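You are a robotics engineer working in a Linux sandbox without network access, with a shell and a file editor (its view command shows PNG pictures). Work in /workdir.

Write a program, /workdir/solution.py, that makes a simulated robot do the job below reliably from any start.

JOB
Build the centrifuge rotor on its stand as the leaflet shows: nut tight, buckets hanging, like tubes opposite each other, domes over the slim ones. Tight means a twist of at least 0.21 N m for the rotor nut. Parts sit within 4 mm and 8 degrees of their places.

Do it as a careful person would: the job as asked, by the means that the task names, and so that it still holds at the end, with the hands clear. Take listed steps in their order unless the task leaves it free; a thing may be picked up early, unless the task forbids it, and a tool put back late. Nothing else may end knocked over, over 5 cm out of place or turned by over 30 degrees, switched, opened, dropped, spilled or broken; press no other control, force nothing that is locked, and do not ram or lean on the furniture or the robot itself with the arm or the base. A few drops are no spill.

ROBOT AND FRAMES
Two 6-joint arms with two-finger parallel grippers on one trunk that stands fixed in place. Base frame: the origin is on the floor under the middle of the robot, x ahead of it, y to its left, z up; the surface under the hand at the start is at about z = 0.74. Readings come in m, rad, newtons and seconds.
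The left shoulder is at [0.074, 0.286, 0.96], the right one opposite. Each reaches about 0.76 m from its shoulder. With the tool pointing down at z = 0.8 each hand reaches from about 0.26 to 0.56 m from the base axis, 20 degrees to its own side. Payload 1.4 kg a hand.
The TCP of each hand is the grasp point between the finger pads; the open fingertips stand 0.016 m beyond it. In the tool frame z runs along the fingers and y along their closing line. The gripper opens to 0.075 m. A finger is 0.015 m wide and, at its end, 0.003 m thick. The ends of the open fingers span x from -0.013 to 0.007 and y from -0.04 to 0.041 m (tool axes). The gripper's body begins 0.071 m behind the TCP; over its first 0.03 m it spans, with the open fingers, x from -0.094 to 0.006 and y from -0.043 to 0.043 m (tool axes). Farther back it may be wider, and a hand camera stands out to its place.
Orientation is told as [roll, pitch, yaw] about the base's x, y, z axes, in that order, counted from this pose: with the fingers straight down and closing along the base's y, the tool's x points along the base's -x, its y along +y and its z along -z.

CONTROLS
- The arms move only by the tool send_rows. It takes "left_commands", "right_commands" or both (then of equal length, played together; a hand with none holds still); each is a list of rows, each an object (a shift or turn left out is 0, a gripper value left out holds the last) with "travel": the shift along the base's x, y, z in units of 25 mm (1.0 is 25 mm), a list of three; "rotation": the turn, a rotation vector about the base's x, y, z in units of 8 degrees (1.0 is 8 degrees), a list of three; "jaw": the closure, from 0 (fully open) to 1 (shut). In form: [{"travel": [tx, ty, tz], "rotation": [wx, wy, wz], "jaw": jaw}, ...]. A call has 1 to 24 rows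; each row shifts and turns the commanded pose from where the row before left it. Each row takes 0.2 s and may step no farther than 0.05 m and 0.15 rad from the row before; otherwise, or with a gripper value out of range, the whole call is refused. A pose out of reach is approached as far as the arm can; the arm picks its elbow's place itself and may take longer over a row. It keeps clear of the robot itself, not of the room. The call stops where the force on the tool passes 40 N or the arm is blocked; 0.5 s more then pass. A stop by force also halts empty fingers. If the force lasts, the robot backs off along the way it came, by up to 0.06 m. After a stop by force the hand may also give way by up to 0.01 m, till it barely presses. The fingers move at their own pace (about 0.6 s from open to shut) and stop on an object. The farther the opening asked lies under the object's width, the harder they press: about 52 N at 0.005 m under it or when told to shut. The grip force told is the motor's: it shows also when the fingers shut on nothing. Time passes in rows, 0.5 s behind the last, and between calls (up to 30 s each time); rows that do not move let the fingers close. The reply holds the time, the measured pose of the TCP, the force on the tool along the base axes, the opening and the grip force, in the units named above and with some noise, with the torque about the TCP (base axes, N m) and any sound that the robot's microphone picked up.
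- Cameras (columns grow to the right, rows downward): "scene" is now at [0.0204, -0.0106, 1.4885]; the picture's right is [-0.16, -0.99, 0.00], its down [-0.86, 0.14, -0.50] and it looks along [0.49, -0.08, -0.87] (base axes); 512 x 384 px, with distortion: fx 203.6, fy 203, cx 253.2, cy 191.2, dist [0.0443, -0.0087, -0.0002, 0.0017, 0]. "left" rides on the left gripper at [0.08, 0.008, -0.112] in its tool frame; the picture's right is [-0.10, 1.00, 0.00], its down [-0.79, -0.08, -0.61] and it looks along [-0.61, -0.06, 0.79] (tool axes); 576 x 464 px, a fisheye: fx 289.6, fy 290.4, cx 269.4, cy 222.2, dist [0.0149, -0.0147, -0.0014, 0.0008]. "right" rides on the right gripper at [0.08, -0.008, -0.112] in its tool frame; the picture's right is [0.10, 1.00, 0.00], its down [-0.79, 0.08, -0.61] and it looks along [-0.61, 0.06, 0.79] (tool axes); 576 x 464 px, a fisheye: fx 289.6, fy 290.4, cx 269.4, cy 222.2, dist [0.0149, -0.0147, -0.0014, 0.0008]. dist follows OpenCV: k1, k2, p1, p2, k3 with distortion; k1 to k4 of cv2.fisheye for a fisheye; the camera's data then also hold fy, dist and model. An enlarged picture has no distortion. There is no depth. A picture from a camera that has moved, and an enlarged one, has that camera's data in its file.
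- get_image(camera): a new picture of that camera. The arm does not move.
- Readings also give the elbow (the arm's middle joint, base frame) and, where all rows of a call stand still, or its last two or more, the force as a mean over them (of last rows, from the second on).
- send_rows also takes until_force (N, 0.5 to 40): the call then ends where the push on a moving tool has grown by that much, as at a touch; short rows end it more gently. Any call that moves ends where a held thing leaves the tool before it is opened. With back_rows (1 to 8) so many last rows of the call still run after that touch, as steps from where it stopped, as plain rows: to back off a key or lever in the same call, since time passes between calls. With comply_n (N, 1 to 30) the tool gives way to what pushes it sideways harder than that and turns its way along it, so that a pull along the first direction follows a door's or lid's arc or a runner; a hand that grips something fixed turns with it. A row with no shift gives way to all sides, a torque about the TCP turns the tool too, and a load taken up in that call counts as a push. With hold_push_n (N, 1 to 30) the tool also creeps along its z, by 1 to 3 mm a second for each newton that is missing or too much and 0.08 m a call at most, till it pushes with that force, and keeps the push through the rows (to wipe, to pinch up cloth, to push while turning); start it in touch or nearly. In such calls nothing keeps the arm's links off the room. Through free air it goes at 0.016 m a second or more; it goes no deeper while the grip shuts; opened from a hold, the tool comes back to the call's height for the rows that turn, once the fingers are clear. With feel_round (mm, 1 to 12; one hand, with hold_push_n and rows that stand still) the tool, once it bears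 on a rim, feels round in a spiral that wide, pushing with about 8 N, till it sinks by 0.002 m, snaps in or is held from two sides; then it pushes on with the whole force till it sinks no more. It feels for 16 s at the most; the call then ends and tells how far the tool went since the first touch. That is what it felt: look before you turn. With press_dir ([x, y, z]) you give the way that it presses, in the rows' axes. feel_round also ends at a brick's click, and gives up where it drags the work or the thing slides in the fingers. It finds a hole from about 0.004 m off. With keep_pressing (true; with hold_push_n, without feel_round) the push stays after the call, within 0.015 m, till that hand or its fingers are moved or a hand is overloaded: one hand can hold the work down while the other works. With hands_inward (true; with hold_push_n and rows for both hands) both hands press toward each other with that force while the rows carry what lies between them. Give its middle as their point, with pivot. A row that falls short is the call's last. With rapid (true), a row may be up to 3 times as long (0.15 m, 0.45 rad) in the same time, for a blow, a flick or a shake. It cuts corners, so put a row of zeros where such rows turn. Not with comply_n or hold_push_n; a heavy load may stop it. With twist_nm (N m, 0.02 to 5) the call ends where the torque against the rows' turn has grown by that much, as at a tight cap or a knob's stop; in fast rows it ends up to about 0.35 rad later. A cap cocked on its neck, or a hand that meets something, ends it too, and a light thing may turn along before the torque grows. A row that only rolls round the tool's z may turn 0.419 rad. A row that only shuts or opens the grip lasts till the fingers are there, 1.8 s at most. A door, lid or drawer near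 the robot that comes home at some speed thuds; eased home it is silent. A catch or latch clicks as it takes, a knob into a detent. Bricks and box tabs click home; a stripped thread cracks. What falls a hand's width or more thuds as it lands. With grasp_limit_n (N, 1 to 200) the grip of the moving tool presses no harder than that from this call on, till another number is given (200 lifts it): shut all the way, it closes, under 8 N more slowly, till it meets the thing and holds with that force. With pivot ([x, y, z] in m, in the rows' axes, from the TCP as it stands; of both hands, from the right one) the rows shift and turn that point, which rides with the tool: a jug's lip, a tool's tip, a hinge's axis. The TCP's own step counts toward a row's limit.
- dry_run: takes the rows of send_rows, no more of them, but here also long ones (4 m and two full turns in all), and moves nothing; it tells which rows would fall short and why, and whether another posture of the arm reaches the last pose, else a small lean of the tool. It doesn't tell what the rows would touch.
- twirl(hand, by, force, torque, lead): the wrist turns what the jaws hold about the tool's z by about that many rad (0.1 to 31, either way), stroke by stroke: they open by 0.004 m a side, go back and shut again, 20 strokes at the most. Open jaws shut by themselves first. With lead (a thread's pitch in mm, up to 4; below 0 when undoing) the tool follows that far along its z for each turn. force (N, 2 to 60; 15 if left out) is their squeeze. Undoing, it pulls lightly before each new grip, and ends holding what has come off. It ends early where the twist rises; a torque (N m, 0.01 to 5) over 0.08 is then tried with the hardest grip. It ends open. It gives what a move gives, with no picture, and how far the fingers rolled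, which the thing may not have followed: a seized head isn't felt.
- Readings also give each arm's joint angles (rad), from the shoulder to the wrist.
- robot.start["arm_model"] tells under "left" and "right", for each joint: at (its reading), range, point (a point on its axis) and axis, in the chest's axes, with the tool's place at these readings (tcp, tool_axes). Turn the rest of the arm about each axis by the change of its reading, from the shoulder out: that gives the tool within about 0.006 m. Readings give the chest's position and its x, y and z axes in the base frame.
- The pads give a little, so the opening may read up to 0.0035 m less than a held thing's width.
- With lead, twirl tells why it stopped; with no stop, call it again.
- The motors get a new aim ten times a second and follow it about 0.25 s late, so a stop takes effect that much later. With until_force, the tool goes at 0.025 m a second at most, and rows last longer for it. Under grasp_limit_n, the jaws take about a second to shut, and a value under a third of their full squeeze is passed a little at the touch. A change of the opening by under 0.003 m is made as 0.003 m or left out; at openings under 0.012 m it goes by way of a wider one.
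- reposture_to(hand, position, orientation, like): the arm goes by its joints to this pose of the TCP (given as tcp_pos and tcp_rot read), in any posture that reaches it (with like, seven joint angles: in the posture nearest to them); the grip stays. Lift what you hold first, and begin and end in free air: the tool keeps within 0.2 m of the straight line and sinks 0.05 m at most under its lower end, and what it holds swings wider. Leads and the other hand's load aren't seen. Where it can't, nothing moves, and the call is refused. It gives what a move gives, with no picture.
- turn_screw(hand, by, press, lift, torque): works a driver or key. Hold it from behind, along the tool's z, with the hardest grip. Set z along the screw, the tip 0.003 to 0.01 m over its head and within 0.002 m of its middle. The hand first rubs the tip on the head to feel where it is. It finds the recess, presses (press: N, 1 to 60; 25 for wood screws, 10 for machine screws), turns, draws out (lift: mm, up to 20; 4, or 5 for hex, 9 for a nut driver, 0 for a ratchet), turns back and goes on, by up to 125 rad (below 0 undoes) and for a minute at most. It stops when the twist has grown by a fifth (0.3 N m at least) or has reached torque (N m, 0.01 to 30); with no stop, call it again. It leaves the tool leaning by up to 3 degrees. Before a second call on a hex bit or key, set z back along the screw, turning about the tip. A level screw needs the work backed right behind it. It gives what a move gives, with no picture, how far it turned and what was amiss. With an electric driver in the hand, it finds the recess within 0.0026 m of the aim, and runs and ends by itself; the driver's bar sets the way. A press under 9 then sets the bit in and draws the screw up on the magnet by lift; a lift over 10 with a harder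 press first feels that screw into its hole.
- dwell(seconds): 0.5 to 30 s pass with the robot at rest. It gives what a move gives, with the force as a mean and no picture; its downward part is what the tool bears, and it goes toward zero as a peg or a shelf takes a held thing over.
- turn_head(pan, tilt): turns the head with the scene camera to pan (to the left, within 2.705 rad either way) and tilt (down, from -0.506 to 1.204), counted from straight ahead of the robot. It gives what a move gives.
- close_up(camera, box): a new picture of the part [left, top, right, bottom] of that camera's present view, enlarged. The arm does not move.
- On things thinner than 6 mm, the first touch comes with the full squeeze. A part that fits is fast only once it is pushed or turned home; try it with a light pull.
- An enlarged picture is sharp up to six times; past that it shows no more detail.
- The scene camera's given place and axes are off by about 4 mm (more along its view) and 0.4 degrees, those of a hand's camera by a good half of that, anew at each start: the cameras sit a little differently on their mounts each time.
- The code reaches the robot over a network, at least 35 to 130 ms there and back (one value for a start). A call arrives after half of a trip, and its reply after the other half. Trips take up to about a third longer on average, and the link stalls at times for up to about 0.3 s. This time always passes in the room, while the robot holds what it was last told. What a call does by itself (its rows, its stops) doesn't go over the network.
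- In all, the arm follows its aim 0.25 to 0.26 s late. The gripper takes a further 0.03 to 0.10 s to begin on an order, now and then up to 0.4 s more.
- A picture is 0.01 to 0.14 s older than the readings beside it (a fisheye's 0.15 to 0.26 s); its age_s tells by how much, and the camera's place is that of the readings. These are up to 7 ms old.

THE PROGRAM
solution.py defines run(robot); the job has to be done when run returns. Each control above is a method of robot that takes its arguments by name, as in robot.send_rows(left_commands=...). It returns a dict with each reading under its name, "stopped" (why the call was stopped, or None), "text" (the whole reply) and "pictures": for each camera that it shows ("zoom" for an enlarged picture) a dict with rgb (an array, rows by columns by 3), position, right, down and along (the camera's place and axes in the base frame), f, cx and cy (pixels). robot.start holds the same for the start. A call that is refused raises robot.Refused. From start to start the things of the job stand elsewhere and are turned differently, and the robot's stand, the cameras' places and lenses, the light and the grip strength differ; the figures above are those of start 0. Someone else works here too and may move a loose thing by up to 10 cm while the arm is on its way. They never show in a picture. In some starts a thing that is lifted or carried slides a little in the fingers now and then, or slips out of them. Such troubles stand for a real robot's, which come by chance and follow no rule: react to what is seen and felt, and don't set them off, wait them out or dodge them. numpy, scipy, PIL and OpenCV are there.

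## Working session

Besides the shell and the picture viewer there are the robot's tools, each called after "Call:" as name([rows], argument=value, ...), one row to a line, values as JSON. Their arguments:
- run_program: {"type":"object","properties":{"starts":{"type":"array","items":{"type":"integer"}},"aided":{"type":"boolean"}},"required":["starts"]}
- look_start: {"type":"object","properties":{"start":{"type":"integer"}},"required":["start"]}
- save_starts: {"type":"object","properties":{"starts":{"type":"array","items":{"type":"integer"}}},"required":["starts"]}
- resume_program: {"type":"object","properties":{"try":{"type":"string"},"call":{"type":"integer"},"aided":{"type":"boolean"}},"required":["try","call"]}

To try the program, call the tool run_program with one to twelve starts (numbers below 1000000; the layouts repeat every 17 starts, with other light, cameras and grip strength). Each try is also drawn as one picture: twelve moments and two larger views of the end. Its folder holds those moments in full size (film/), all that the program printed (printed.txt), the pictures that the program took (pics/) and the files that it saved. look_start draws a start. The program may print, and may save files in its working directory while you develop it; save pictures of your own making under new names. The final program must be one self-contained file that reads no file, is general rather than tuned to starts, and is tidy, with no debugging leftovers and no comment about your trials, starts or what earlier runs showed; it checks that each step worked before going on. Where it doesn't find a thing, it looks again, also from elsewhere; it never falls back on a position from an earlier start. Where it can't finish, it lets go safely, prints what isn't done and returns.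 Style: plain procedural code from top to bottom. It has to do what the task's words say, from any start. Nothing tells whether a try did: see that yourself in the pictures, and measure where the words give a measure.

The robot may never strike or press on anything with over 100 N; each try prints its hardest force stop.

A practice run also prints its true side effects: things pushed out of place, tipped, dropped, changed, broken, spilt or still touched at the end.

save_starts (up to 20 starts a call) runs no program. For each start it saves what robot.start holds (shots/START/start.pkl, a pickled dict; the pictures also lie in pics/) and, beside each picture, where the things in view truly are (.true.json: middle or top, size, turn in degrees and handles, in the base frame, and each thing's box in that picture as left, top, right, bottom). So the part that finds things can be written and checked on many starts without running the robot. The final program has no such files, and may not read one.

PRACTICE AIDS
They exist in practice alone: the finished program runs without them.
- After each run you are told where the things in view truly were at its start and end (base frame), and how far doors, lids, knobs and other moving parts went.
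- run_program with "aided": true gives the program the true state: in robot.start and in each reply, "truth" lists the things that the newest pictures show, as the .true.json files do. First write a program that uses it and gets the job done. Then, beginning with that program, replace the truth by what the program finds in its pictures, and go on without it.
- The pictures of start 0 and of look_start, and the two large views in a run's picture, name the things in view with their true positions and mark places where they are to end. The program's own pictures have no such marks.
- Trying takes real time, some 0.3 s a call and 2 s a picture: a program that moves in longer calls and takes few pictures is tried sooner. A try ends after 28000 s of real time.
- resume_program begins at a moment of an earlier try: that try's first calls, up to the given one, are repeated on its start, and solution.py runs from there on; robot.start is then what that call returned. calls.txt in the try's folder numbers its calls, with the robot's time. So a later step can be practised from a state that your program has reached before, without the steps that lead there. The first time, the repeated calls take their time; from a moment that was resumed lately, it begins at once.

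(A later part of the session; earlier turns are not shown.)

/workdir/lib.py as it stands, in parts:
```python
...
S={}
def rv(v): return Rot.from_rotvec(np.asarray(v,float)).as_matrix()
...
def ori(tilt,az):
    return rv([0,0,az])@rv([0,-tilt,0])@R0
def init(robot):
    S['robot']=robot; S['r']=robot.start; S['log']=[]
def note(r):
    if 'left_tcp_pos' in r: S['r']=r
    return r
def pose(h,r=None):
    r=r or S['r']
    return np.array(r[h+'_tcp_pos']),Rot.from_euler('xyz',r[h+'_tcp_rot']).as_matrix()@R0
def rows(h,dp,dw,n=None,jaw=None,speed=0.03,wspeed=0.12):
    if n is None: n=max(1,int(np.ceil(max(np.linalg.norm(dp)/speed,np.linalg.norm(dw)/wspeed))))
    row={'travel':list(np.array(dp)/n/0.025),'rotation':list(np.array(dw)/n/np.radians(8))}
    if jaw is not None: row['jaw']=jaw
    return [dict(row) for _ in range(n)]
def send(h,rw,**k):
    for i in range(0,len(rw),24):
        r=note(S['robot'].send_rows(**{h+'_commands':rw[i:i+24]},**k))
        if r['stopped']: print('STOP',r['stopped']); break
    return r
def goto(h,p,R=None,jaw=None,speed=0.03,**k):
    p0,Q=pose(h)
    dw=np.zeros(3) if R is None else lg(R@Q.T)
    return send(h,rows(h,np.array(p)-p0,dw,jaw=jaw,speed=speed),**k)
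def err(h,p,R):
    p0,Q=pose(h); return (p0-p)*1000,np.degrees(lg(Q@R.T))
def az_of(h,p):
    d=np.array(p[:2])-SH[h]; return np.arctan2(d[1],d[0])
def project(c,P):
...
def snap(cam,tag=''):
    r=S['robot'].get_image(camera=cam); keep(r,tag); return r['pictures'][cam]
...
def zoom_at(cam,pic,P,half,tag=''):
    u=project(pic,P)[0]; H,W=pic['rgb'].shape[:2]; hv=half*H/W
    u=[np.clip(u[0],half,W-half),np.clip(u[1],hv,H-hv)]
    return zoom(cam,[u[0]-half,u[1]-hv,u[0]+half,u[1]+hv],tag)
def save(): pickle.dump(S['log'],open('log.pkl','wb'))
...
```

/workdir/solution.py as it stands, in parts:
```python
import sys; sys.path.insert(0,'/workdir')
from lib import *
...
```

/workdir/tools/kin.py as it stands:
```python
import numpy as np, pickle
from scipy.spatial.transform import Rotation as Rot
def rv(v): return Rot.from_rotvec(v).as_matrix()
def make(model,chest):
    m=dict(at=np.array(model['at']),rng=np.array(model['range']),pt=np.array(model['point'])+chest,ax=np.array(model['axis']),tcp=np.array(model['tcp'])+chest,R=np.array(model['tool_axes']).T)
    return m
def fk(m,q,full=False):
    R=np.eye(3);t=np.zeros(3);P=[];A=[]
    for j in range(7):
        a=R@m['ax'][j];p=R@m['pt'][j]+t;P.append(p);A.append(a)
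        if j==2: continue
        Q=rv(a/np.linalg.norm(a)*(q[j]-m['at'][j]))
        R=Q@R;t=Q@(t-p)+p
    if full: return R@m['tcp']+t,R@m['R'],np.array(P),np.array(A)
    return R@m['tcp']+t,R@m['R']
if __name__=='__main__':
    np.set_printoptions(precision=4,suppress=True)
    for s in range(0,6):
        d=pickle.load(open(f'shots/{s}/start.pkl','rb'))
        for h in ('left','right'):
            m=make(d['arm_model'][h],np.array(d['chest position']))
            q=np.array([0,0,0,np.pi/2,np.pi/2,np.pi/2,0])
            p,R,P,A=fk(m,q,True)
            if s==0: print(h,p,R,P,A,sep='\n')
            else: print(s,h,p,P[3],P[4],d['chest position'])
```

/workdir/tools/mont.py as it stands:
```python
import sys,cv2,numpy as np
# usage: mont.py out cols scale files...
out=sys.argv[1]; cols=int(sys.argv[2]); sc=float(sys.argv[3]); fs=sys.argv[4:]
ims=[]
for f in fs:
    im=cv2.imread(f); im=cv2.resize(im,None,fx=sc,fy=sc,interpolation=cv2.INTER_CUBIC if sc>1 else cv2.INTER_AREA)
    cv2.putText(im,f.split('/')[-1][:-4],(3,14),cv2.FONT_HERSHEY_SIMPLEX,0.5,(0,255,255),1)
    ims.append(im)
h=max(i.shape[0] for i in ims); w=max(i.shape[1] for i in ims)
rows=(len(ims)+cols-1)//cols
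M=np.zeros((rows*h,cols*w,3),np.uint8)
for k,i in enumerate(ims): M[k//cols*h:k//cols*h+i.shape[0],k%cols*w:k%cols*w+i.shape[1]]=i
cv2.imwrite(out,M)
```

Call:
look_start(start=2)

```text
t: 0.0
left_tcp_pos: [0.2668, 0.0533, 0.9724]
left_tcp_rot: [0.01, 0.005, -0.003]
left_contact_force: [-0.7, 0.3, 0.3]
left_torque: [0.01, 0.01, 0.03]
left_grip_width: 0.075
left_gripper_force: 0.0
left_joint angles: [0.78, 0.316, 0.0, 1.489, 1.347, 1.574, 0.775]
left_elbow: [0.1329, 0.2279, 1.211]
right_tcp_pos: [0.3146, -0.2365, 0.9718]
right_tcp_rot: [0.005, 0.002, 0.002]
right_contact_force: [0.0, -0.4, -0.2]
right_torque: [-0.02, 0.01, 0.0]
right_grip_width: 0.075
right_gripper_force: 0.1
right_joint angles: [0.208, 0.127, 0.0, 1.723, 1.293, 1.566, 0.206]
right_elbow: [0.1118, -0.2891, 1.222]
chest position: [-0.0, -0.0001, 0.9602]
chest axes: [[1.0, 0.0, 0.0], [0.0, 1.0, 0.0], [0.0, 0.0, 1.0]]
pictures: runs/005_start2/pics/000_scene.png, runs/005_start2/pics/000_right.png, runs/005_start2/pics/000_left.png
```

```bash
cd /workdir
cat > tools/geo.py <<'E'
import sys; sys.path.insert(0,'/workdir')
from lib import *
from scipy.optimize import least_squares
def circle(r,z,n=48,c=(0,0)):
    a=(np.arange(n)+.5)*2*np.pi/n
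    return np.stack([c[0]+r*np.cos(a),c[1]+r*np.sin(a),z+0*a],1),np.stack([-np.sin(a),np.cos(a),0*a],1)
def seg(a,b,n=6):
    a=np.array(a,float);b=np.array(b,float);t=(np.arange(n)+.5)/n*.9+.05
    return a+t[:,None]*(b-a),np.tile((b-a)/np.linalg.norm(b-a),(n,1))
def side(r0,z0,r1,z1,C,n=12):
    d=np.hypot(C[0],C[1]);a0=np.arctan2(C[1],C[0]);k=(r1-r0)/(z1-z0)
    c=np.clip((r0+k*(C[2]-z0))/d,-1,1);out=[]
    for s in(-1,1):
        a=a0+s*np.arccos(c);e=np.array([np.cos(a),np.sin(a),0])
        out.append(seg(r0*e+[0,0,z0],r1*e+[0,0,z1],n))
    return out
def rot4(es):
    out=[]
    for k in range(4):
        Q=rv([0,0,k*np.pi/2]); out+=[(p@Q.T,t@Q.T) for p,t in es]
    return out
def mirror(es): return es+[(p*[1,-1,1],t*[1,-1,1]) for p,t in es]
def hidden(P,C,cyl,box,eps=0.0004):
    D=C-P;h=np.zeros(len(P),bool);D=np.where(abs(D)<1e-12,1e-12,D)
    for r,z0,z1 in cyl:
        r-=eps;a=D[:,0]**2+D[:,1]**2;b=(P[:,:2]*D[:,:2]).sum(1);c=(P[:,:2]**2).sum(1)-r*r
        q=np.sqrt(np.maximum(b*b-a*c,0));ta=(z0+eps-P[:,2])/D[:,2];tb=(z1-eps-P[:,2])/D[:,2]
        h|=np.maximum(np.maximum((-b-q)/a,np.minimum(ta,tb)),0)<np.minimum(np.minimum((-b+q)/a,np.maximum(ta,tb)),1)
    for lo,hi in box:
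        ta=(np.array(lo)+eps-P)/D;tb=(np.array(hi)-eps-P)/D
        h|=np.maximum(np.minimum(ta,tb).max(1),0)<np.minimum(np.maximum(ta,tb).min(1),1)
    return h
def grad(pic):
    if 'g' not in pic:
        I=cv2.GaussianBlur(np.log(pic['rgb'].astype(np.float32)+20),(0,0),0.9)
        pic['g']=(cv2.Sobel(I,cv2.CV_32F,1,0)/8,cv2.Sobel(I,cv2.CV_32F,0,1)/8)
    return pic['g']
def search(pic,u,n,w):
    gx,gy=grad(pic);s=np.arange(-np.ceil(w)-1,np.ceil(w)+1.01,0.5)
    X=(u[:,0,None]+n[:,0,None]*s).astype(np.float32);Y=(u[:,1,None]+n[:,1,None]*s).astype(np.float32)
    a=cv2.remap(gx,X,Y,cv2.INTER_LINEAR);b=cv2.remap(gy,X,Y,cv2.INTER_LINEAR)
    gn=np.linalg.norm(a*n[:,0,None,None]+b*n[:,1,None,None],axis=2);gt=np.linalg.norm(b*n[:,0,None,None]-a*n[:,1,None,None],axis=2)
    m=gn[:,1:-1];pk=(m>gn[:,:-2])&(m>=gn[:,2:])&(m>2*gt[:,1:-1])&(m>0.012)
    sc=pk*np.sqrt(m)*np.exp(-0.5*(s[1:-1]/(w*0.6))**2);j=sc.argmax(1)+1;i=np.arange(len(u))
    d=0.5*(gn[i,j-1]-gn[i,j+1])/np.minimum(gn[i,j-1]-2*gn[i,j]+gn[i,j+1],-1e-9)
    return s[j]+0.5*d,sc.max(1)>0
def moved(pic,d):
    c=dict(pic);Q=rv(d[3:]);c['position']=np.array(pic['position'])+d[:3]
    for k in('right','down','along'): c[k]=Q@np.array(pic[k])
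    return c
def edges(model,g,pic,p,yaw):
    Q=rv([0,0,yaw]);C=(pic['position']-p)@Q
    es,cyl,box=model(g,C);P=np.vstack([e[0] for e in es]);T=np.vstack([e[1] for e in es])
    return P@Q.T+p,T@Q.T,P,C,cyl,box
def draw(pic,items,sc=1.0):
    im=np.clip((pic['rgb'][:,:,::-1]/255.)**0.7*255,0,255).astype(np.uint8);im=cv2.resize(im,None,fx=sc,fy=sc,interpolation=cv2.INTER_CUBIC)
    for model,g,p,yaw in items:
        W,T,P,C,cyl,box=edges(model,g,pic,p,yaw);v=~hidden(P,C,cyl,box)
        for u in project(pic,W[v]):
            if abs(u).max()<5000: cv2.circle(im,tuple(np.round(((u+.5)*sc-.5)*16).astype(int)),16,(0,255,0),-1,cv2.LINE_AA,4)
    return im
def coarse(pic,items,R=60):
    gx,gy=grad(pic);best=None;U=[];N=[]
    for model,g,p,yaw in items:
        W,T,P,C,cyl,box=edges(model,g,pic,p,yaw);v=~hidden(P,C,cyl,box)
        u=project(pic,W[v]);t=project(pic,W[v]+1e-4*T[v])-u;t/=np.linalg.norm(t,axis=1)[:,None];U.append(u);N.append(np.stack([-t[:,1],t[:,0]],1))
    U=np.vstack(U);N=np.vstack(N);H,Wd=gx.shape[:2];acc=np.zeros((2*R+1,2*R+1),np.float32);maps=[]
    for k in range(8):
        a=k*np.pi/8;gn=np.linalg.norm(gx*np.cos(a)+gy*np.sin(a),axis=2);gt=np.linalg.norm(gy*np.cos(a)-gx*np.sin(a),axis=2)
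        maps.append(np.pad(cv2.GaussianBlur(np.clip(gn-1.5*gt-0.005,0,0.05).astype(np.float32),(0,0),3),R))
    for u,n in zip(np.round(U).astype(int),N):
        if 0<=u[0]<Wd and 0<=u[1]<H: acc+=maps[int(np.round(np.arctan2(n[1],n[0])/np.pi*8))%8][u[1]:u[1]+2*R+1,u[0]:u[0]+2*R+1]
    j,i=np.unravel_index(acc.argmax(),acc.shape);return i-R,j-R
def bundle(groups,items,g,free,ws=(12,8,5,4,3,2,2,1.5),d0=None,move=()):
    # groups: list of list of pics sharing a camera pose ; items: (model,p,yaw)
    ng=len(groups);x=np.concatenate([np.zeros(6*ng) if d0 is None else np.ravel(d0),[g[k] for k in free],np.zeros(3*len(move))]);x00=x.copy()
    def unpack(x):
        gg=dict(g);gg.update(zip(free,x[6*ng:6*ng+len(free)]));its=[list(i) for i in items]
        for k,m in enumerate(move):
            e=x[6*ng+len(free)+3*k:][:3];its[m][1]=its[m][1]+[e[0],e[1],0];its[m][2]+=e[2]
        return gg,its
    for w in ws:
        gg,its=unpack(x);obs=[]
        for gi,gr in enumerate(groups):
            for pic in gr:
                grad(pic);c=moved(pic,x[6*gi:6*gi+6]);H,Wd=pic['rgb'].shape[:2]
                for ii,(model,p,yaw) in enumerate(its):
                    W,T,P,C,cyl,box=edges(model,gg,c,p,yaw);u=project(c,W);t=project(c,W+1e-4*T)-u;t/=np.linalg.norm(t,axis=1)[:,None];n=np.stack([-t[:,1],t[:,0]],1)
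                    v=~hidden(P,C,cyl,box)&(u[:,0]>3)&(u[:,1]>3)&(u[:,0]<Wd-4)&(u[:,1]<H-4)&((W-c['position'])@c['along']>0.01)
                    if v.sum()<3: continue
                    s,ok=search(pic,u[v],n[v],w*max(1,pic['f']/600));idx=np.flatnonzero(v)[ok]
                    obs.append((gi,pic,ii,idx,n[idx],(u[idx]*n[idx]).sum(1)+s[ok]))
        def res(x):
            gg,its=unpack(x);out=[];cache={}
            for gi,pic,ii,idx,n,d in obs:
                c=moved(pic,x[6*gi:6*gi+6])
                if (gi,ii) not in cache: cache[gi,ii]=edges(its[ii][0],gg,c,*its[ii][1:])[0]
                out.append(((project(c,cache[gi,ii][idx])*n).sum(1)-d)/max(1,pic['f']/900))
            return np.concatenate(out+[(x-x00)[6*ng:6*ng+len(free)]*(300 if w<6 else 5000),(x-x00)[6*ng+len(free):]*10,x[:6*ng]*10])
        sol=least_squares(res,x,loss='cauchy',f_scale=w/3,max_nfev=6,x_scale=1e-3,diff_step=None);x=sol.x
    gg,its=unpack(x);print('n',len(sol.fun),'med',np.median(abs(sol.fun)))
    return gg,its,x[:6*ng].reshape(-1,6)
def yoke(g,C):
    a,h,w,H,L=g['a'],g['h'],g['w'],g['H'],g['L'];q=g['q'];n0,n1,nz,tz,sz=g['n0'],g['n1'],g['nz'],g['tz'],g['sz'];ha=g['ha']
    es=[seg([a,-w,h],[a,w,h],12),seg([a,-w,0],[a,w,0],6),seg([q,-q,H],[q,q,H],6)]
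    arm=[]
    for y in(w,a):
        arm+=[seg([a,y,ha],[g['s0'],y,ha]),seg([a,y,0],[L,y,0],8),seg([n0,y,nz],[n1,y,nz],3),seg([n0,y,nz],[n0,y,sz],2),seg([n1,y,nz],[n1,y,sz],2),seg([L,y,0],[L,y,tz],4),seg([g['s1'],y,tz],[L,y,tz],3)]
    arm+=[seg([L,w,tz],[L,a,tz],3),seg([g['s1'],w,tz],[g['s1'],a,tz],3),seg([g['s0'],w,ha],[g['s0'],a,ha],3),seg([n0,w,sz],[n0,a,sz],3),seg([n1,w,sz],[n1,a,sz],3)]
    es=rot4(es+mirror(arm))+[circle(g['R'],H)]+side(g['R'],h,g['R'],H,C,4)
    box=[([-a,-a,0],[a,a,h])]
    for x0,x1,z in[(a,n0,ha),(n0,n1,nz),(n1,L,sz),(g['s1'],L,tz)]:
        for k in range(4):
            for s in(1,-1):
                Q=rv([0,0,k*np.pi/2]);A=Q@[x0,s*w,0];B=Q@[x1,s*a,z];box.append((np.minimum(A,B),np.maximum(A,B)))
    return es,[(g['R'],h,H)],box
def load(run):
    return pickle.load(open(f'/workdir/runs/{run}/log.pkl','rb'))
def pic_of(e): return list(e[2].values())[0]
def align(gr,items,R=60):
    pic=gr[0];du,dv=coarse(pic,items,R);P=np.mean([i[2] for i in items],0)
    u=project(pic,P)[0];f=lambda w:project(moved(pic,np.r_[0,0,0,w[0]*pic['right']+w[1]*pic['down']]),P)[0]-u-[du,dv]
    w=least_squares(f,[0,0]).x;return np.r_[0,0,0,w[0]*pic['right']+w[1]*pic['down']]
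E
cat > tools/g1.py <<'E'
from geo import *
L=load('004_start0');pics=[pic_of(e) for e in L]
g=dict(a=.034,h=.018,w=.027,H=.030,L=.092,q=.0078,n0=.070,n1=.080,nz=.010,tz=.024,sz=.016,ha=.018,s0=.066,s1=.085,R=.02)
p=np.array([.391,.235,.74]);yaw=np.radians(-115)
groups=[pics[0:4],pics[4:8],pics[8:12]]
d0=[align(gr,[(yoke,g,p,yaw)]) for gr in groups];print(np.degrees(np.array(d0)[:,3:]))
g,its,d=bundle(groups,[(yoke,p,yaw)],g,[],ws=(12,8,6),d0=d0)
g,its,d=bundle(groups,[(yoke,p,yaw)],g,[k for k in g if k!='L'],d0=d,ws=(7,5,5,4,3,2,2))
print({k:round(v*1000,2) for k,v in g.items()});print(d[:,:3]*1000,np.degrees(d[:,3:]))
ims=[draw(moved(groups[i][j],d[i]),[(yoke,g,p,yaw)],1.2) for i,j in[(0,2),(1,1),(1,3),(2,3)]]
cv2.imwrite('view/a.png',np.vstack([np.hstack(ims[:2]),np.hstack(ims[2:])]))
E
time python3 tools/g1.py
```

```text
[[ 1.1906 -0.6938  0.6401]
 [ 0.5161  0.1108  1.1284]
 [ 0.2269  0.7956  2.1364]]
n 3693 med 1.5903326026323814
n 3794 med 0.4292437567018581
{'a': np.float64(36.81), 'h': np.float64(18.36), 'w': np.float64(28.3), 'H': np.float64(30.27), 'L': 92.0, 'q': np.float64(8.33), 'n0': np.float64(69.81), 'n1': np.float64(83.93), 'nz': np.float64(8.19), 'tz': np.float64(18.22), 'sz': np.float64(18.63), 'ha': np.float64(18.08), 's0': np.float64(68.25), 's1': np.float64(91.84), 'R': np.float64(21.0)}
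[[-2.0706  0.3579  0.3394]
 [-3.4505  2.6721 -0.9102]
 [-2.7831  2.3627 -1.2016]] [[ 1.6133 -0.7959 -3.0538]
 [ 2.8195 -0.438  -1.3953]
 [ 3.0711 -0.4926 -0.3634]]
real	0m8.684s
user	0m13.371s
sys	0m0.244s
```

View /workdir/view/a.png

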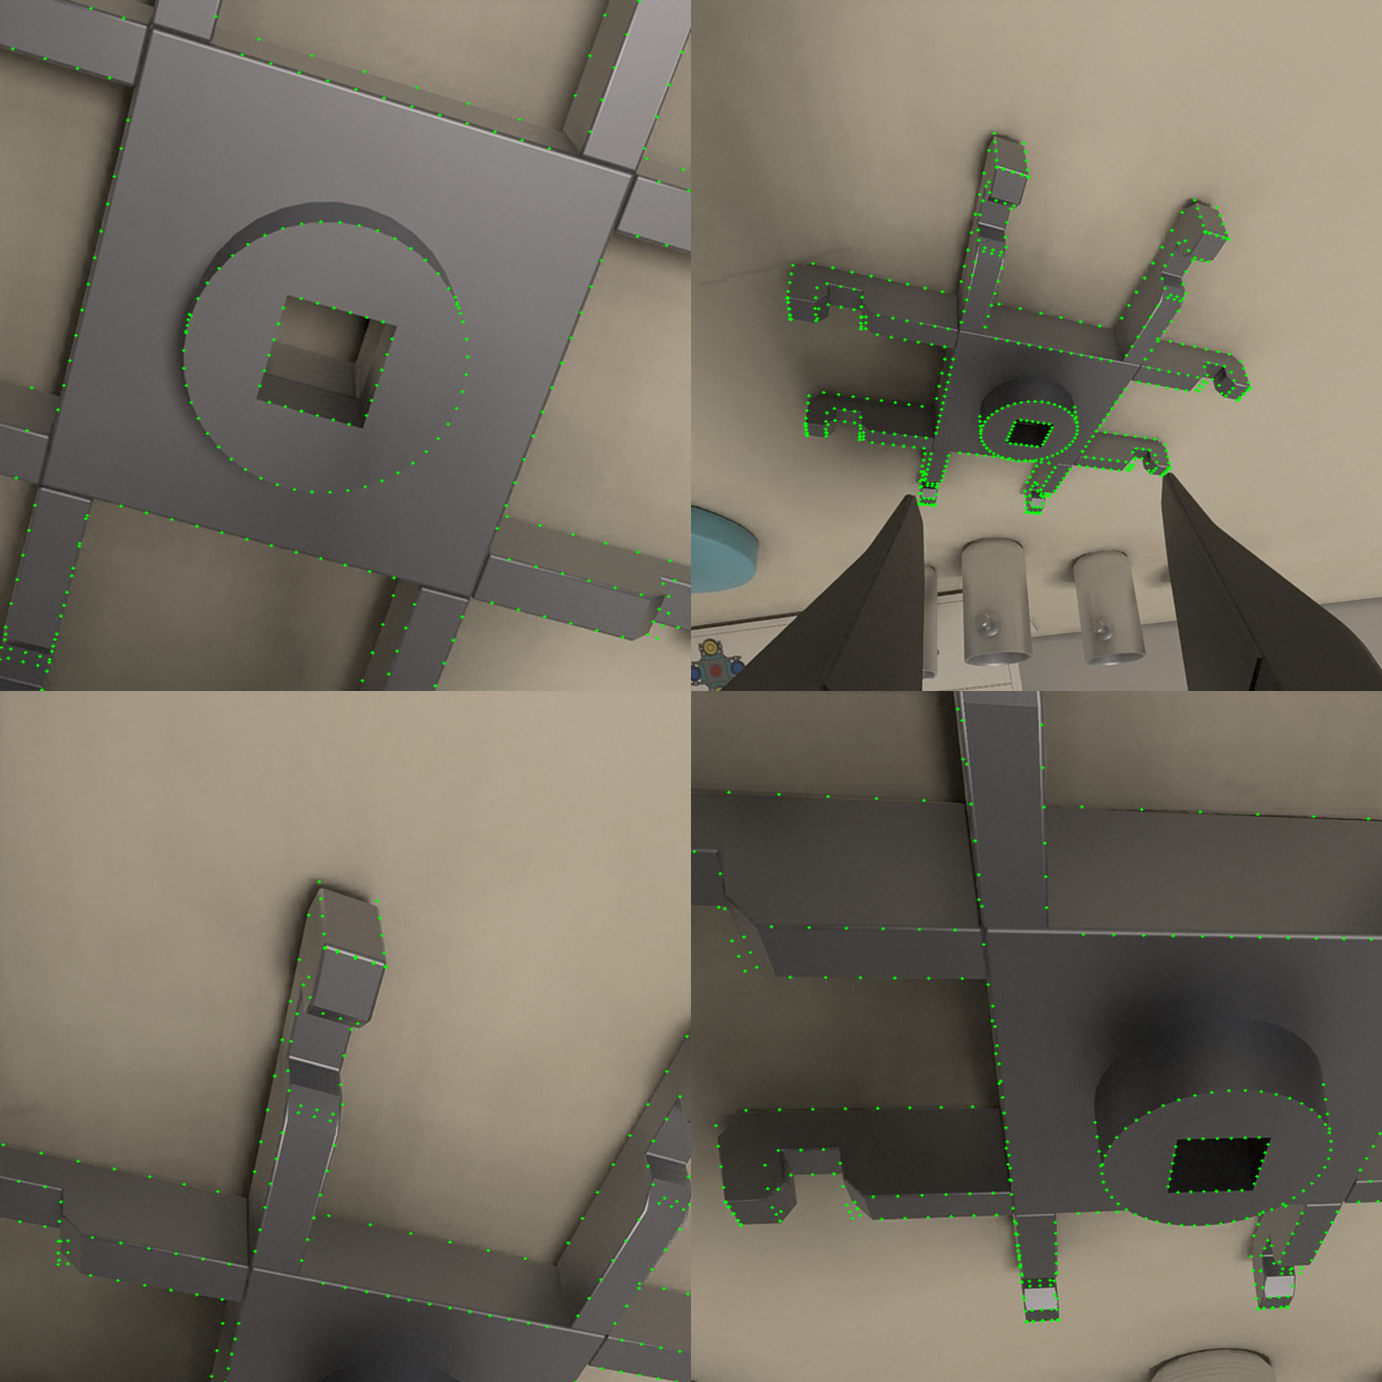

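```bash
cd /workdir; cat >> tools/geo.py <<'E'
def plane(pic,O,ex,ey,xr,yr,res=0.0001,tick=0.005):
    xs=np.arange(*xr,res);ys=np.arange(*yr,res)[::-1];X,Y=np.meshgrid(xs,ys)
    u=project(pic,O+X.reshape(-1,1)*ex+Y.reshape(-1,1)*ey).astype(np.float32).reshape(*X.shape,2)
    im=cv2.remap(np.clip((pic['rgb'][:,:,::-1]/255.)**0.6*255,0,255).astype(np.uint8),u[...,0],u[...,1],cv2.INTER_CUBIC)
    for x in np.arange(np.ceil(xr[0]/tick)*tick,xr[1],tick):
        for y in np.arange(np.ceil(yr[0]/tick)*tick,yr[1],tick): cv2.circle(im,(round((x-xr[0])/res),round((ys[0]-y)/res)),1,(0,255,0),-1)
        cv2.putText(im,str(round(x*1000)),(round((x-xr[0])/res)-8,len(ys)-3),0,0.35,(0,255,255))
    for y in np.arange(np.ceil(yr[0]/tick)*tick,yr[1],tick): cv2.putText(im,str(round(y*1000)),(0,round((ys[0]-y)/res)+4),0,0.35,(0,255,255))
    return im
E
cat >> tools/g1.py <<'E'
Q=rv([0,0,yaw]);out=[]
for i,j,sg in[(2,3,1),(2,1,-1),(1,1,1)]:
    c=moved(groups[i][j],d[i]);C=(c['position']-p)@Q;print(C)
    out.append(plane(c,p+Q[:,1]*g['a']*np.sign(C[1]),Q[:,0]*sg,Q[:,2],(0.055,0.1),(-0.005,0.03)))
cv2.imwrite('view/a.png',np.hstack(out))
E
python3 tools/g1.py | tail -3
cat > solution.py <<'E'
import sys; sys.path.insert(0,'/workdir')
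from lib import *
def view(h,P,tilt,daz,dist,halfs,tag):
    az=az_of(h,P)+daz; R=ori(tilt,az)
    # camera offset in tool, look 15 deg above the optical axis
    a=tilt+0.65-0.3; d=np.array([np.sin(a)*np.cos(az),np.sin(a)*np.sin(az),-np.cos(a)])
    p=np.array(P)-d*dist-R@[0.08,0,-0.112]
    p0=pose(h)[0]; goto(h,[p0[0],p0[1],max(p0[2],0.93)]); goto(h,[p[0],p[1],max(p[2],0.93)],R)
    goto(h,p,R); print(tag,p,err(h,p,R)); note(S['robot'].dwell(seconds=0.5))
    pic=snap(h,tag)
    for hf in halfs: zoom_at(h,pic,P,hf,tag)
def run(robot):
    init(robot)
    goto('left',[0.28,0.40,1.0],ori(0,0))
    view('right',[0.485,-0.025,0.83],0.9,0,0.22,[130,60],'stand')
    view('right',[0.485,-0.025,0.83],0.2,0.3,0.24,[130,60],'stand')
    view('right',[0.344,-0.126,0.77],0.7,0,0.22,[60],'dome')
    view('right',[0.344,-0.126,0.77],0.0,0,0.24,[60],'dome')
    view('right',[0.30,-0.355,0.75],0.6,0,0.22,[45],'nut')
    view('right',[0.30,-0.355,0.75],0.0,0,0.24,[45],'nut')
    view('right',[0.424,-0.282,0.80],0.6,0,0.22,[90],'yellow')
    view('right',[0.424,-0.282,0.80],0.0,0,0.25,[90],'yellow')
    view('right',[0.359,-0.448,0.80],0.6,0,0.22,[90],'blue')
    view('right',[0.359,-0.448,0.80],0.0,0,0.25,[90],'blue')
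    view('right',[0.57,-0.28,0.83],0.9,0,0.24,[150,80],'tubes')
    view('right',[0.57,-0.28,0.83],0.5,0,0.25,[150,80],'tubes')
    # friction test
    h='right'; goto(h,[0.45,-0.15,0.95],ori(0.6,0.4)); p0=pose(h)[0]; c=np.zeros(3)
    for ax in range(3):
        for s in [0,0,1,1,1,1,1,1,-1,-1,-1,-1,-1,-1,-1,-1,3,3,-3,-1]:
            dp=np.eye(3)[ax]*s*0.001; c+=dp; r=send(h,rows(h,dp,np.zeros(3)))
            print(c*1000,(pose(h)[0]-p0)*1000,r[h+'_joint angles'],r[h+'_contact_force'])
    save()
E
```

```text
[ 0.039  -0.165   0.1267]
[ 0.039  -0.165   0.1267]
[ 0.0629 -0.1649  0.1604]
```

View /workdir/view/a.png

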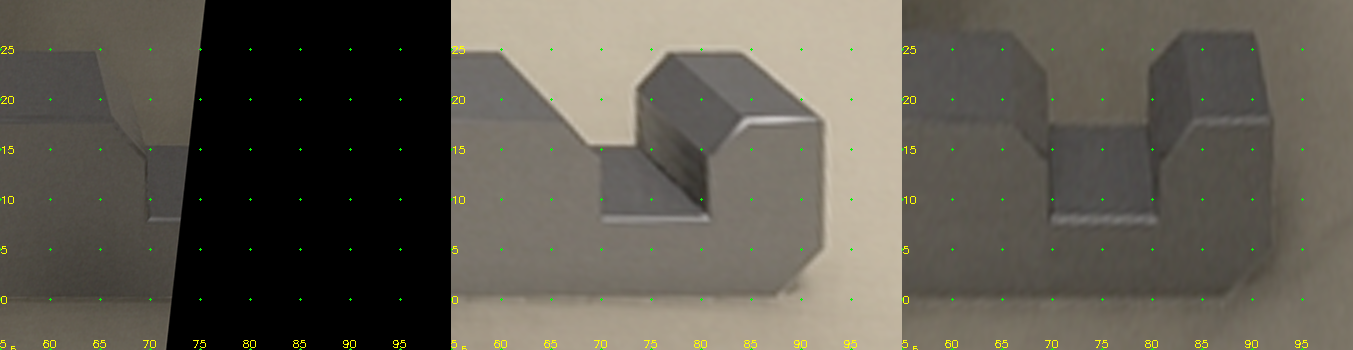

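Call:
run_program(starts=[0])

```text
start 0: the program ran to its end; ended at 110 s after 138 calls; force stops 0; side effects: none; picture: runs/006_start0/film.png
truly, at the start (base frame, m): rotor stand middle [0.485, -0.025, 0.804], turned -75.0 degrees; rotor yoke middle [0.391, 0.235, 0.755], turned -115.0 degrees; rotor bucket middle [0.66, 0.364, 0.784], turned -120.0 degrees; blue tube adapter middle [0.452, -0.164, 0.787], turned -77.0 degrees; wide spin tube middle [0.57, -0.194, 0.803], turned -90.0 degrees; rotor bucket middle [0.628, 0.271, 0.784], turned -71.0 degrees; yellow tube adapter middle [0.457, -0.355, 0.787], turned -83.0 degrees; slim spin tube middle [0.57, -0.252, 0.803], turned -90.0 degrees; aerosol dome middle [0.344, -0.126, 0.77], turned -54.0 degrees; rotor bucket middle [0.575, 0.184, 0.784], turned -85.0 degrees; blue tube adapter middle [0.359, -0.448, 0.787], turned -124.0 degrees; wide spin tube middle [0.569, -0.31, 0.803], turned -90.0 degrees; rotor bucket middle [0.598, 0.105, 0.784], turned -92.0 degrees; yellow tube adapter middle [0.424, -0.282, 0.787], turned -92.0 degrees; slim spin tube middle [0.569, -0.368, 0.803], turned -90.0 degrees; aerosol dome middle [0.308, -0.282, 0.77], turned -98.0 degrees
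truly, at the end (base frame, m): rotor stand middle [0.485, -0.025, 0.804], turned -75.0 degrees; rotor yoke middle [0.391, 0.235, 0.755], turned -115.0 degrees; rotor bucket middle [0.66, 0.364, 0.784], turned -120.0 degrees; blue tube adapter middle [0.452, -0.164, 0.787], turned -77.0 degrees; wide spin tube middle [0.57, -0.194, 0.803], turned -90.0 degrees; rotor bucket middle [0.628, 0.271, 0.784], turned -71.0 degrees; yellow tube adapter middle [0.457, -0.355, 0.787], turned -83.0 degrees; slim spin tube middle [0.57, -0.252, 0.803], turned -90.0 degrees; aerosol dome middle [0.344, -0.126, 0.77], turned -54.0 degrees; rotor bucket middle [0.575, 0.184, 0.784], turned -85.0 degrees; blue tube adapter middle [0.359, -0.448, 0.787], turned -124.0 degrees; wide spin tube middle [0.569, -0.31, 0.803], turned -90.0 degrees; rotor bucket middle [0.598, 0.105, 0.784], turned -92.0 degrees; yellow tube adapter middle [0.424, -0.282, 0.787], turned -92.0 degrees; slim spin tube middle [0.569, -0.368, 0.803], turned -90.0 degrees; aerosol dome middle [0.308, -0.282, 0.77], turned -98.0 degrees
 0.0, 1.794, 0.555, 1.552, -0.024] [1.4, 0.6, 0.4]
[ 0. -1.  0.] [ 0.8 -1.6 -0.4] [0.361, 0.197, 0.0, 1.794, 0.555, 1.552, -0.028] [1.8, 0.5, 0.0]
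[ 0. -2.  0.] [ 0.6 -2.  -0.4] [0.36, 0.197, 0.0, 1.796, 0.555, 1.552, -0.028] [1.2, 1.4, -1.1]
[0. 1. 0.] [ 0.  -0.3 -0.2] [0.365, 0.197, 0.0, 1.796, 0.555, 1.552, -0.026] [1.1, 0.0, -0.2]
[0. 4. 0.] [-1.   2.1 -0.4] [0.37, 0.197, 0.0, 1.796, 0.555, 1.553, -0.023] [-0.4, -0.6, 0.6]
[0. 1. 0.] [-0.1  0.  -0.1] [0.365, 0.195, 0.0, 1.796, 0.555, 1.552, -0.024] [1.8, -0.1, 0.5]
[0. 0. 0.] [ 0.  -0.3 -0.2] [0.365, 0.197, 0.0, 1.796, 0.555, 1.552, -0.026] [0.5, 0.3, 0.4]
[0. 0. 0.] [ 0.  -0.3 -0.2] [0.365, 0.197, 0.0, 1.796, 0.555, 1.552, -0.026] [0.1, -0.3, 0.4]
[0. 0. 0.] [ 0.  -0.3 -0.2] [0.365, 0.197, 0.0, 1.796, 0.555, 1.552, -0.026] [-0.1, -0.2, 0.4]
[0. 0. 1.] [-0.1  0.  -0.1] [0.365, 0.195, 0.0, 1.796, 0.555, 1.552, -0.024] [0.4, -0.2, 0.2]
[0. 0. 2.] [-0.4  0.1 -0.1] [0.367, 0.195, 0.0, 1.796, 0.557, 1.552, -0.024] [-0.2, 0.5, -0.5]
[0. 0. 3.] [-0.4  0.1 -0.2] [0.365, 0.195, 0.0, 1.796, 0.557, 1.552, -0.024] [0.4, 0.8, 0.0]
[0. 0. 4.] [-0.2 -0.4  0.8] [0.365, 0.195, 0.0, 1.792, 0.562, 1.552, -0.026] [-0.8, 0.6, -1.7]
[0. 0. 5.] [-0.1 -1.3  1.9] [0.363, 0.195, 0.0, 1.789, 0.567, 1.552, -0.026] [-0.2, -0.8, -0.4]
[0. 0. 6.] [ 0.3 -1.1  4. ] [0.363, 0.195, 0.0, 1.78, 0.574, 1.552, -0.026] [-1.7, -0.8, -1.0]
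[0. 0. 5.] [ 0.3 -1.1  4. ] [0.363, 0.195, 0.0, 1.78, 0.574, 1.552, -0.026] [0.6, 0.1, 0.3]
[0. 0. 4.] [ 0.6 -0.9  4.1] [0.363, 0.194, 0.0, 1.782, 0.571, 1.552, -0.026] [0.4, 0.9, 0.3]
[0. 0. 3.] [ 0.8 -0.6  4.2] [0.363, 0.195, 0.0, 1.782, 0.571, 1.552, -0.026] [1.0, 0.6, 0.5]
[0. 0. 2.] [ 0.6 -0.3  3.6] [0.363, 0.195, 0.0, 1.784, 0.567, 1.552, -0.026] [0.5, -0.4, 0.3]
[0. 0. 1.] [ 0.9 -0.1  2.8] [0.365, 0.195, 0.0, 1.787, 0.562, 1.552, -0.026] [0.0, -0.2, 0.3]
[0. 0. 0.] [ 0.7 -0.5  1.8] [0.363, 0.195, 0.0, 1.792, 0.557, 1.552, -0.026] [0.2, 0.3, 0.2]
[ 0.  0. -1.] [0.3 0.4 0.3] [0.367, 0.195, 0.0, 1.798, 0.552, 1.553, -0.026] [0.8, 0.1, 0.8]
[ 0.  0. -2.] [ 0.4 -0.7 -0.3] [0.363, 0.195, 0.0, 1.801, 0.548, 1.552, -0.026] [0.0, -0.1, -0.2]
[0. 0. 1.] [-0.6 -0.8 -0.7] [0.363, 0.194, 0.0, 1.799, 0.553, 1.552, -0.026] [-0.7, -0.4, -0.1]
[0. 0. 4.] [-0.5 -1.1  1.3] [0.363, 0.194, 0.0, 1.794, 0.562, 1.552, -0.026] [0.2, 1.4, -0.7]
[0. 0. 1.] [-0.2 -0.7  1.4] [0.363, 0.194, 0.0, 1.792, 0.56, 1.552, -0.026] [0.0, 0.7, 0.3]
[0. 0. 0.] [ 0.7 -0.7  1.3] [0.363, 0.194, 0.0, 1.794, 0.555, 1.552, -0.026] [0.8, 0.0, 1.1]
```

```bash
cd /workdir; head -52 runs/006_start0/printed.txt; P=runs/006_start0/pics; python3 tools/mont.py view/a.png 4 0.7 $(ls $P/*zoom.png)
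```

```text
stand [ 0.4251 -0.0637  0.8924] (array([2.3741, 0.0421, 1.8832]), array([-0.0334,  0.1831,  0.0722]))
stand [ 0.4691 -0.044   0.9407] (array([0.4027, 1.2153, 1.368 ]), array([ 0.2477, -0.0613, -0.1664]))
dome [ 0.295  -0.156   0.8453] (array([0.1239, 0.0357, 1.0593]), array([ 0.0741, -0.2902, -0.4572]))
dome [ 0.342  -0.1272  0.8834] (array([0.2573, 1.4992, 2.8505]), array([-0.1576,  0.0378,  0.018 ]))
nut [ 0.2516 -0.3439  0.8307] (array([ 14.3292,  32.8016, 101.7959]), array([-1.2395,  5.2452,  6.5308]))
nut [ 0.2978 -0.3545  0.8634] (array([ 1.4375, -1.6128,  3.8505]), array([ 0.0479, -0.3048,  0.0734]))
yellow [ 0.3744 -0.2845  0.8807] (array([2.324 , 1.4539, 3.4959]), array([ 0.0415, -0.8011,  0.263 ]))
yellow [ 0.4183 -0.2823  0.9228] (array([ 2.1175, -0.3173,  2.4568]), array([-0.2776, -0.1859,  0.0334]))
blue [ 0.3145 -0.426   0.8807] (array([ 1.5283, -1.2407,  2.0959]), array([-0.0102, -0.4431, -0.2351]))
blue [ 0.3539 -0.4455  0.9228] (array([ 1.0304, -2.0394,  2.0568]), array([-0.2295, -0.2062,  0.1502]))
tubes [ 0.4798 -0.2835  0.8987] (array([ 1.1255, -0.0617,  2.2768]), array([ 0.19  , -0.337 , -0.0154]))
tubes [ 0.5061 -0.2825  0.9351] (array([ 1.1687, -1.7953, -1.0606]), array([-0.2152,  0.3353,  0.0514]))
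[0. 0. 0.] [-0.1  0.7 -0.2] [0.367, 0.199, 0.0, 1.794, 0.557, 1.55, -0.024] [0.8, 1.2, 0.7]
[0. 0. 0.] [-0.1  0.7 -0.2] [0.367, 0.199, 0.0, 1.794, 0.557, 1.55, -0.024] [1.3, 0.6, -0.1]
[1. 0. 0.] [ 0.   0.6 -0.3] [0.365, 0.199, 0.0, 1.794, 0.557, 1.55, -0.024] [1.5, 0.3, -0.4]
[2. 0. 0.] [ 0.2  0.  -0.6] [0.363, 0.199, 0.0, 1.792, 0.557, 1.55, -0.024] [-0.5, 0.1, -0.5]
[3. 0. 0.] [ 0.7 -0.7 -0.3] [0.363, 0.199, 0.0, 1.792, 0.557, 1.55, -0.026] [0.0, 0.1, -0.6]
[4. 0. 0.] [ 2.3 -0.3  1.2] [0.361, 0.201, 0.0, 1.787, 0.557, 1.55, -0.026] [0.1, 0.2, 0.0]
[5. 0. 0.] [2.2 0.6 0.5] [0.365, 0.204, 0.0, 1.785, 0.557, 1.55, -0.026] [-2.0, -2.1, -1.2]
[6. 0. 0.] [ 3.9 -0.1  1.3] [0.36, 0.208, 0.0, 1.78, 0.557, 1.55, -0.028] [-1.2, 0.1, -1.3]
[5. 0. 0.] [3.8 0.1 1.1] [0.361, 0.208, 0.0, 1.78, 0.557, 1.55, -0.028] [-0.1, -0.1, 0.6]
[4. 0. 0.] [3.8 0.  1.2] [0.361, 0.208, 0.0, 1.78, 0.557, 1.55, -0.028] [1.4, 0.5, 0.5]
[3. 0. 0.] [ 3.6 -0.2  0.5] [0.361, 0.206, 0.0, 1.782, 0.557, 1.55, -0.028] [1.0, 0.0, -0.1]
[2. 0. 0.] [ 2.6 -0.2 -0.4] [0.361, 0.206, 0.0, 1.785, 0.557, 1.55, -0.028] [0.8, 0.3, -0.5]
[1. 0. 0.] [ 1.6 -0.8 -0.9] [0.361, 0.202, 0.0, 1.791, 0.557, 1.55, -0.028] [1.2, -0.2, -0.8]
[0. 0. 0.] [1.  0.  0.1] [0.363, 0.201, 0.0, 1.791, 0.557, 1.55, -0.028] [0.5, 1.4, 0.1]
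[-1.  0.  0.] [-1.1 -0.3 -0.1] [0.365, 0.194, 0.0, 1.799, 0.557, 1.552, -0.026] [2.0, 0.5, 1.1]
[-2.  0.  0.] [-1.7 -0.3  0.2] [0.365, 0.19, 0.0, 1.801, 0.557, 1.552, -0.026] [2.5, 0.2, 0.3]
[1. 0. 0.] [-1.3 -1.4  0. ] [0.361, 0.192, 0.0, 1.801, 0.557, 1.55, -0.028] [-1.2, -0.4, -1.0]
[4. 0. 0.] [ 1.9 -1.2  0.6] [0.36, 0.201, 0.0, 1.789, 0.557, 1.55, -0.03] [-1.7, -0.9, -0.9]
[1. 0. 0.] [ 1.4 -0.7  0.5] [0.361, 0.199, 0.0, 1.791, 0.557, 1.55, -0.028] [0.8, -0.3, 1.0]
[0. 0. 0.] [ 0.2 -0.9 -0.7] [0.361, 0.197, 0.0, 1.796, 0.555, 1.55, -0.028] [0.1, -0.4, 0.1]
[0. 0. 0.] [ 0.2 -0.9 -0.8] [0.361, 0.199, 0.0, 1.796, 0.555, 1.55, -0.028] [0.5, 0.4, 0.6]
[0. 0. 0.] [ 0.2 -1.  -0.8] [0.361, 0.199, 0.0, 1.796, 0.555, 1.55, -0.028] [0.9, 0.3, -0.4]
[0. 1. 0.] [ 0.2 -0.5 -1. ] [0.363, 0.199, 0.0, 1.796, 0.555, 1.55, -0.028] [1.0, 0.0, -0.7]
[0. 2. 0.] [-0.1 -0.1 -0.9] [0.365, 0.199, 0.0, 1.796, 0.557, 1.55, -0.028] [-1.0, 0.3, -1.2]
[0. 3. 0.] [-0.4  1.  -0.7] [0.367, 0.199, 0.0, 1.796, 0.557, 1.552, -0.026] [-0.5, -1.2, 0.1]
[0. 4. 0.] [-0.9  2.1 -0.8] [0.37, 0.199, 0.0, 1.796, 0.555, 1.552, -0.023] [0.1, 1.1, -0.2]
[0. 5. 0.] [-1.2  2.8 -0.6] [0.372, 0.199, 0.0, 1.794, 0.555, 1.553, -0.023] [-1.2, -1.2, 0.3]
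[0. 6. 0.] [-1.4  3.7 -0.6] [0.375, 0.199, 0.0, 1.794, 0.555, 1.553, -0.019] [-0.1, -0.2, -1.5]
[0. 5. 0.] [-1.4  3.6 -0.5] [0.374, 0.199, 0.0, 1.794, 0.555, 1.553, -0.021] [-0.3, -0.9, -0.7]
[0. 4. 0.] [-1.   2.8 -0.6] [0.372, 0.199, 0.0, 1.794, 0.555, 1.553, -0.021] [-0.9, 0.7, -0.2]
[0. 3. 0.] [-0.8  2.6 -0.5] [0.372, 0.199, 0.0, 1.794, 0.555, 1.553, -0.021] [-0.1, 0.7, 0.1]
[0. 2. 0.] [-0.4  1.5 -0.3] [0.368, 0.199, 0.0, 1.794, 0.555, 1.552, -0.023] [0.9, 0.0, -0.1]
[0. 1. 0.] [-0.3  1.4 -0.4] [0.368, 0.199, 0.0, 1.794, 0.555, 1.552, -0.023] [0.0, 0.8, 0.8]
[0. 0. 0.] [ 0.  -0.2 -0.6] [0.365, 0.197, 0.0, 1.794, 0.555, 1.552, -0.024] [1.4, 0.6, 0.4]
[ 0. -1.  0.] [ 0.8 -1.6 -0.4] [0.361, 0.197, 0.0, 1.794, 0.555, 1.552, -0.028] [1.8, 0.5, 0.0]
[ 0. -2.  0.] [ 0.6 -2.  -0.4] [0.36, 0.197, 0.0, 1.796, 0.555, 1.552, -0.028] [1.2, 1.4, -1.1]
[0. 1. 0.] [ 0.  -0.3 -0.2] [0.365, 0.197, 0.0, 1.796, 0.555, 1.552, -0.026] [1.1, 0.0, -0.2]
[0. 4. 0.] [-1.   2.1 -0.4] [0.37, 0.197, 0.0, 1.796, 0.555, 1.553, -0.023] [-0.4, -0.6, 0.6]
[0. 1. 0.] [-0.1  0.  -0.1] [0.365, 0.195, 0.0, 1.796, 0.555, 1.552, -0.024] [1.8, -0.1, 0.5]
[0. 0. 0.] [ 0.  -0.3 -0.2] [0.365, 0.197, 0.0, 1.796, 0.555, 1.552, -0.026] [0.5, 0.3, 0.4]
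```

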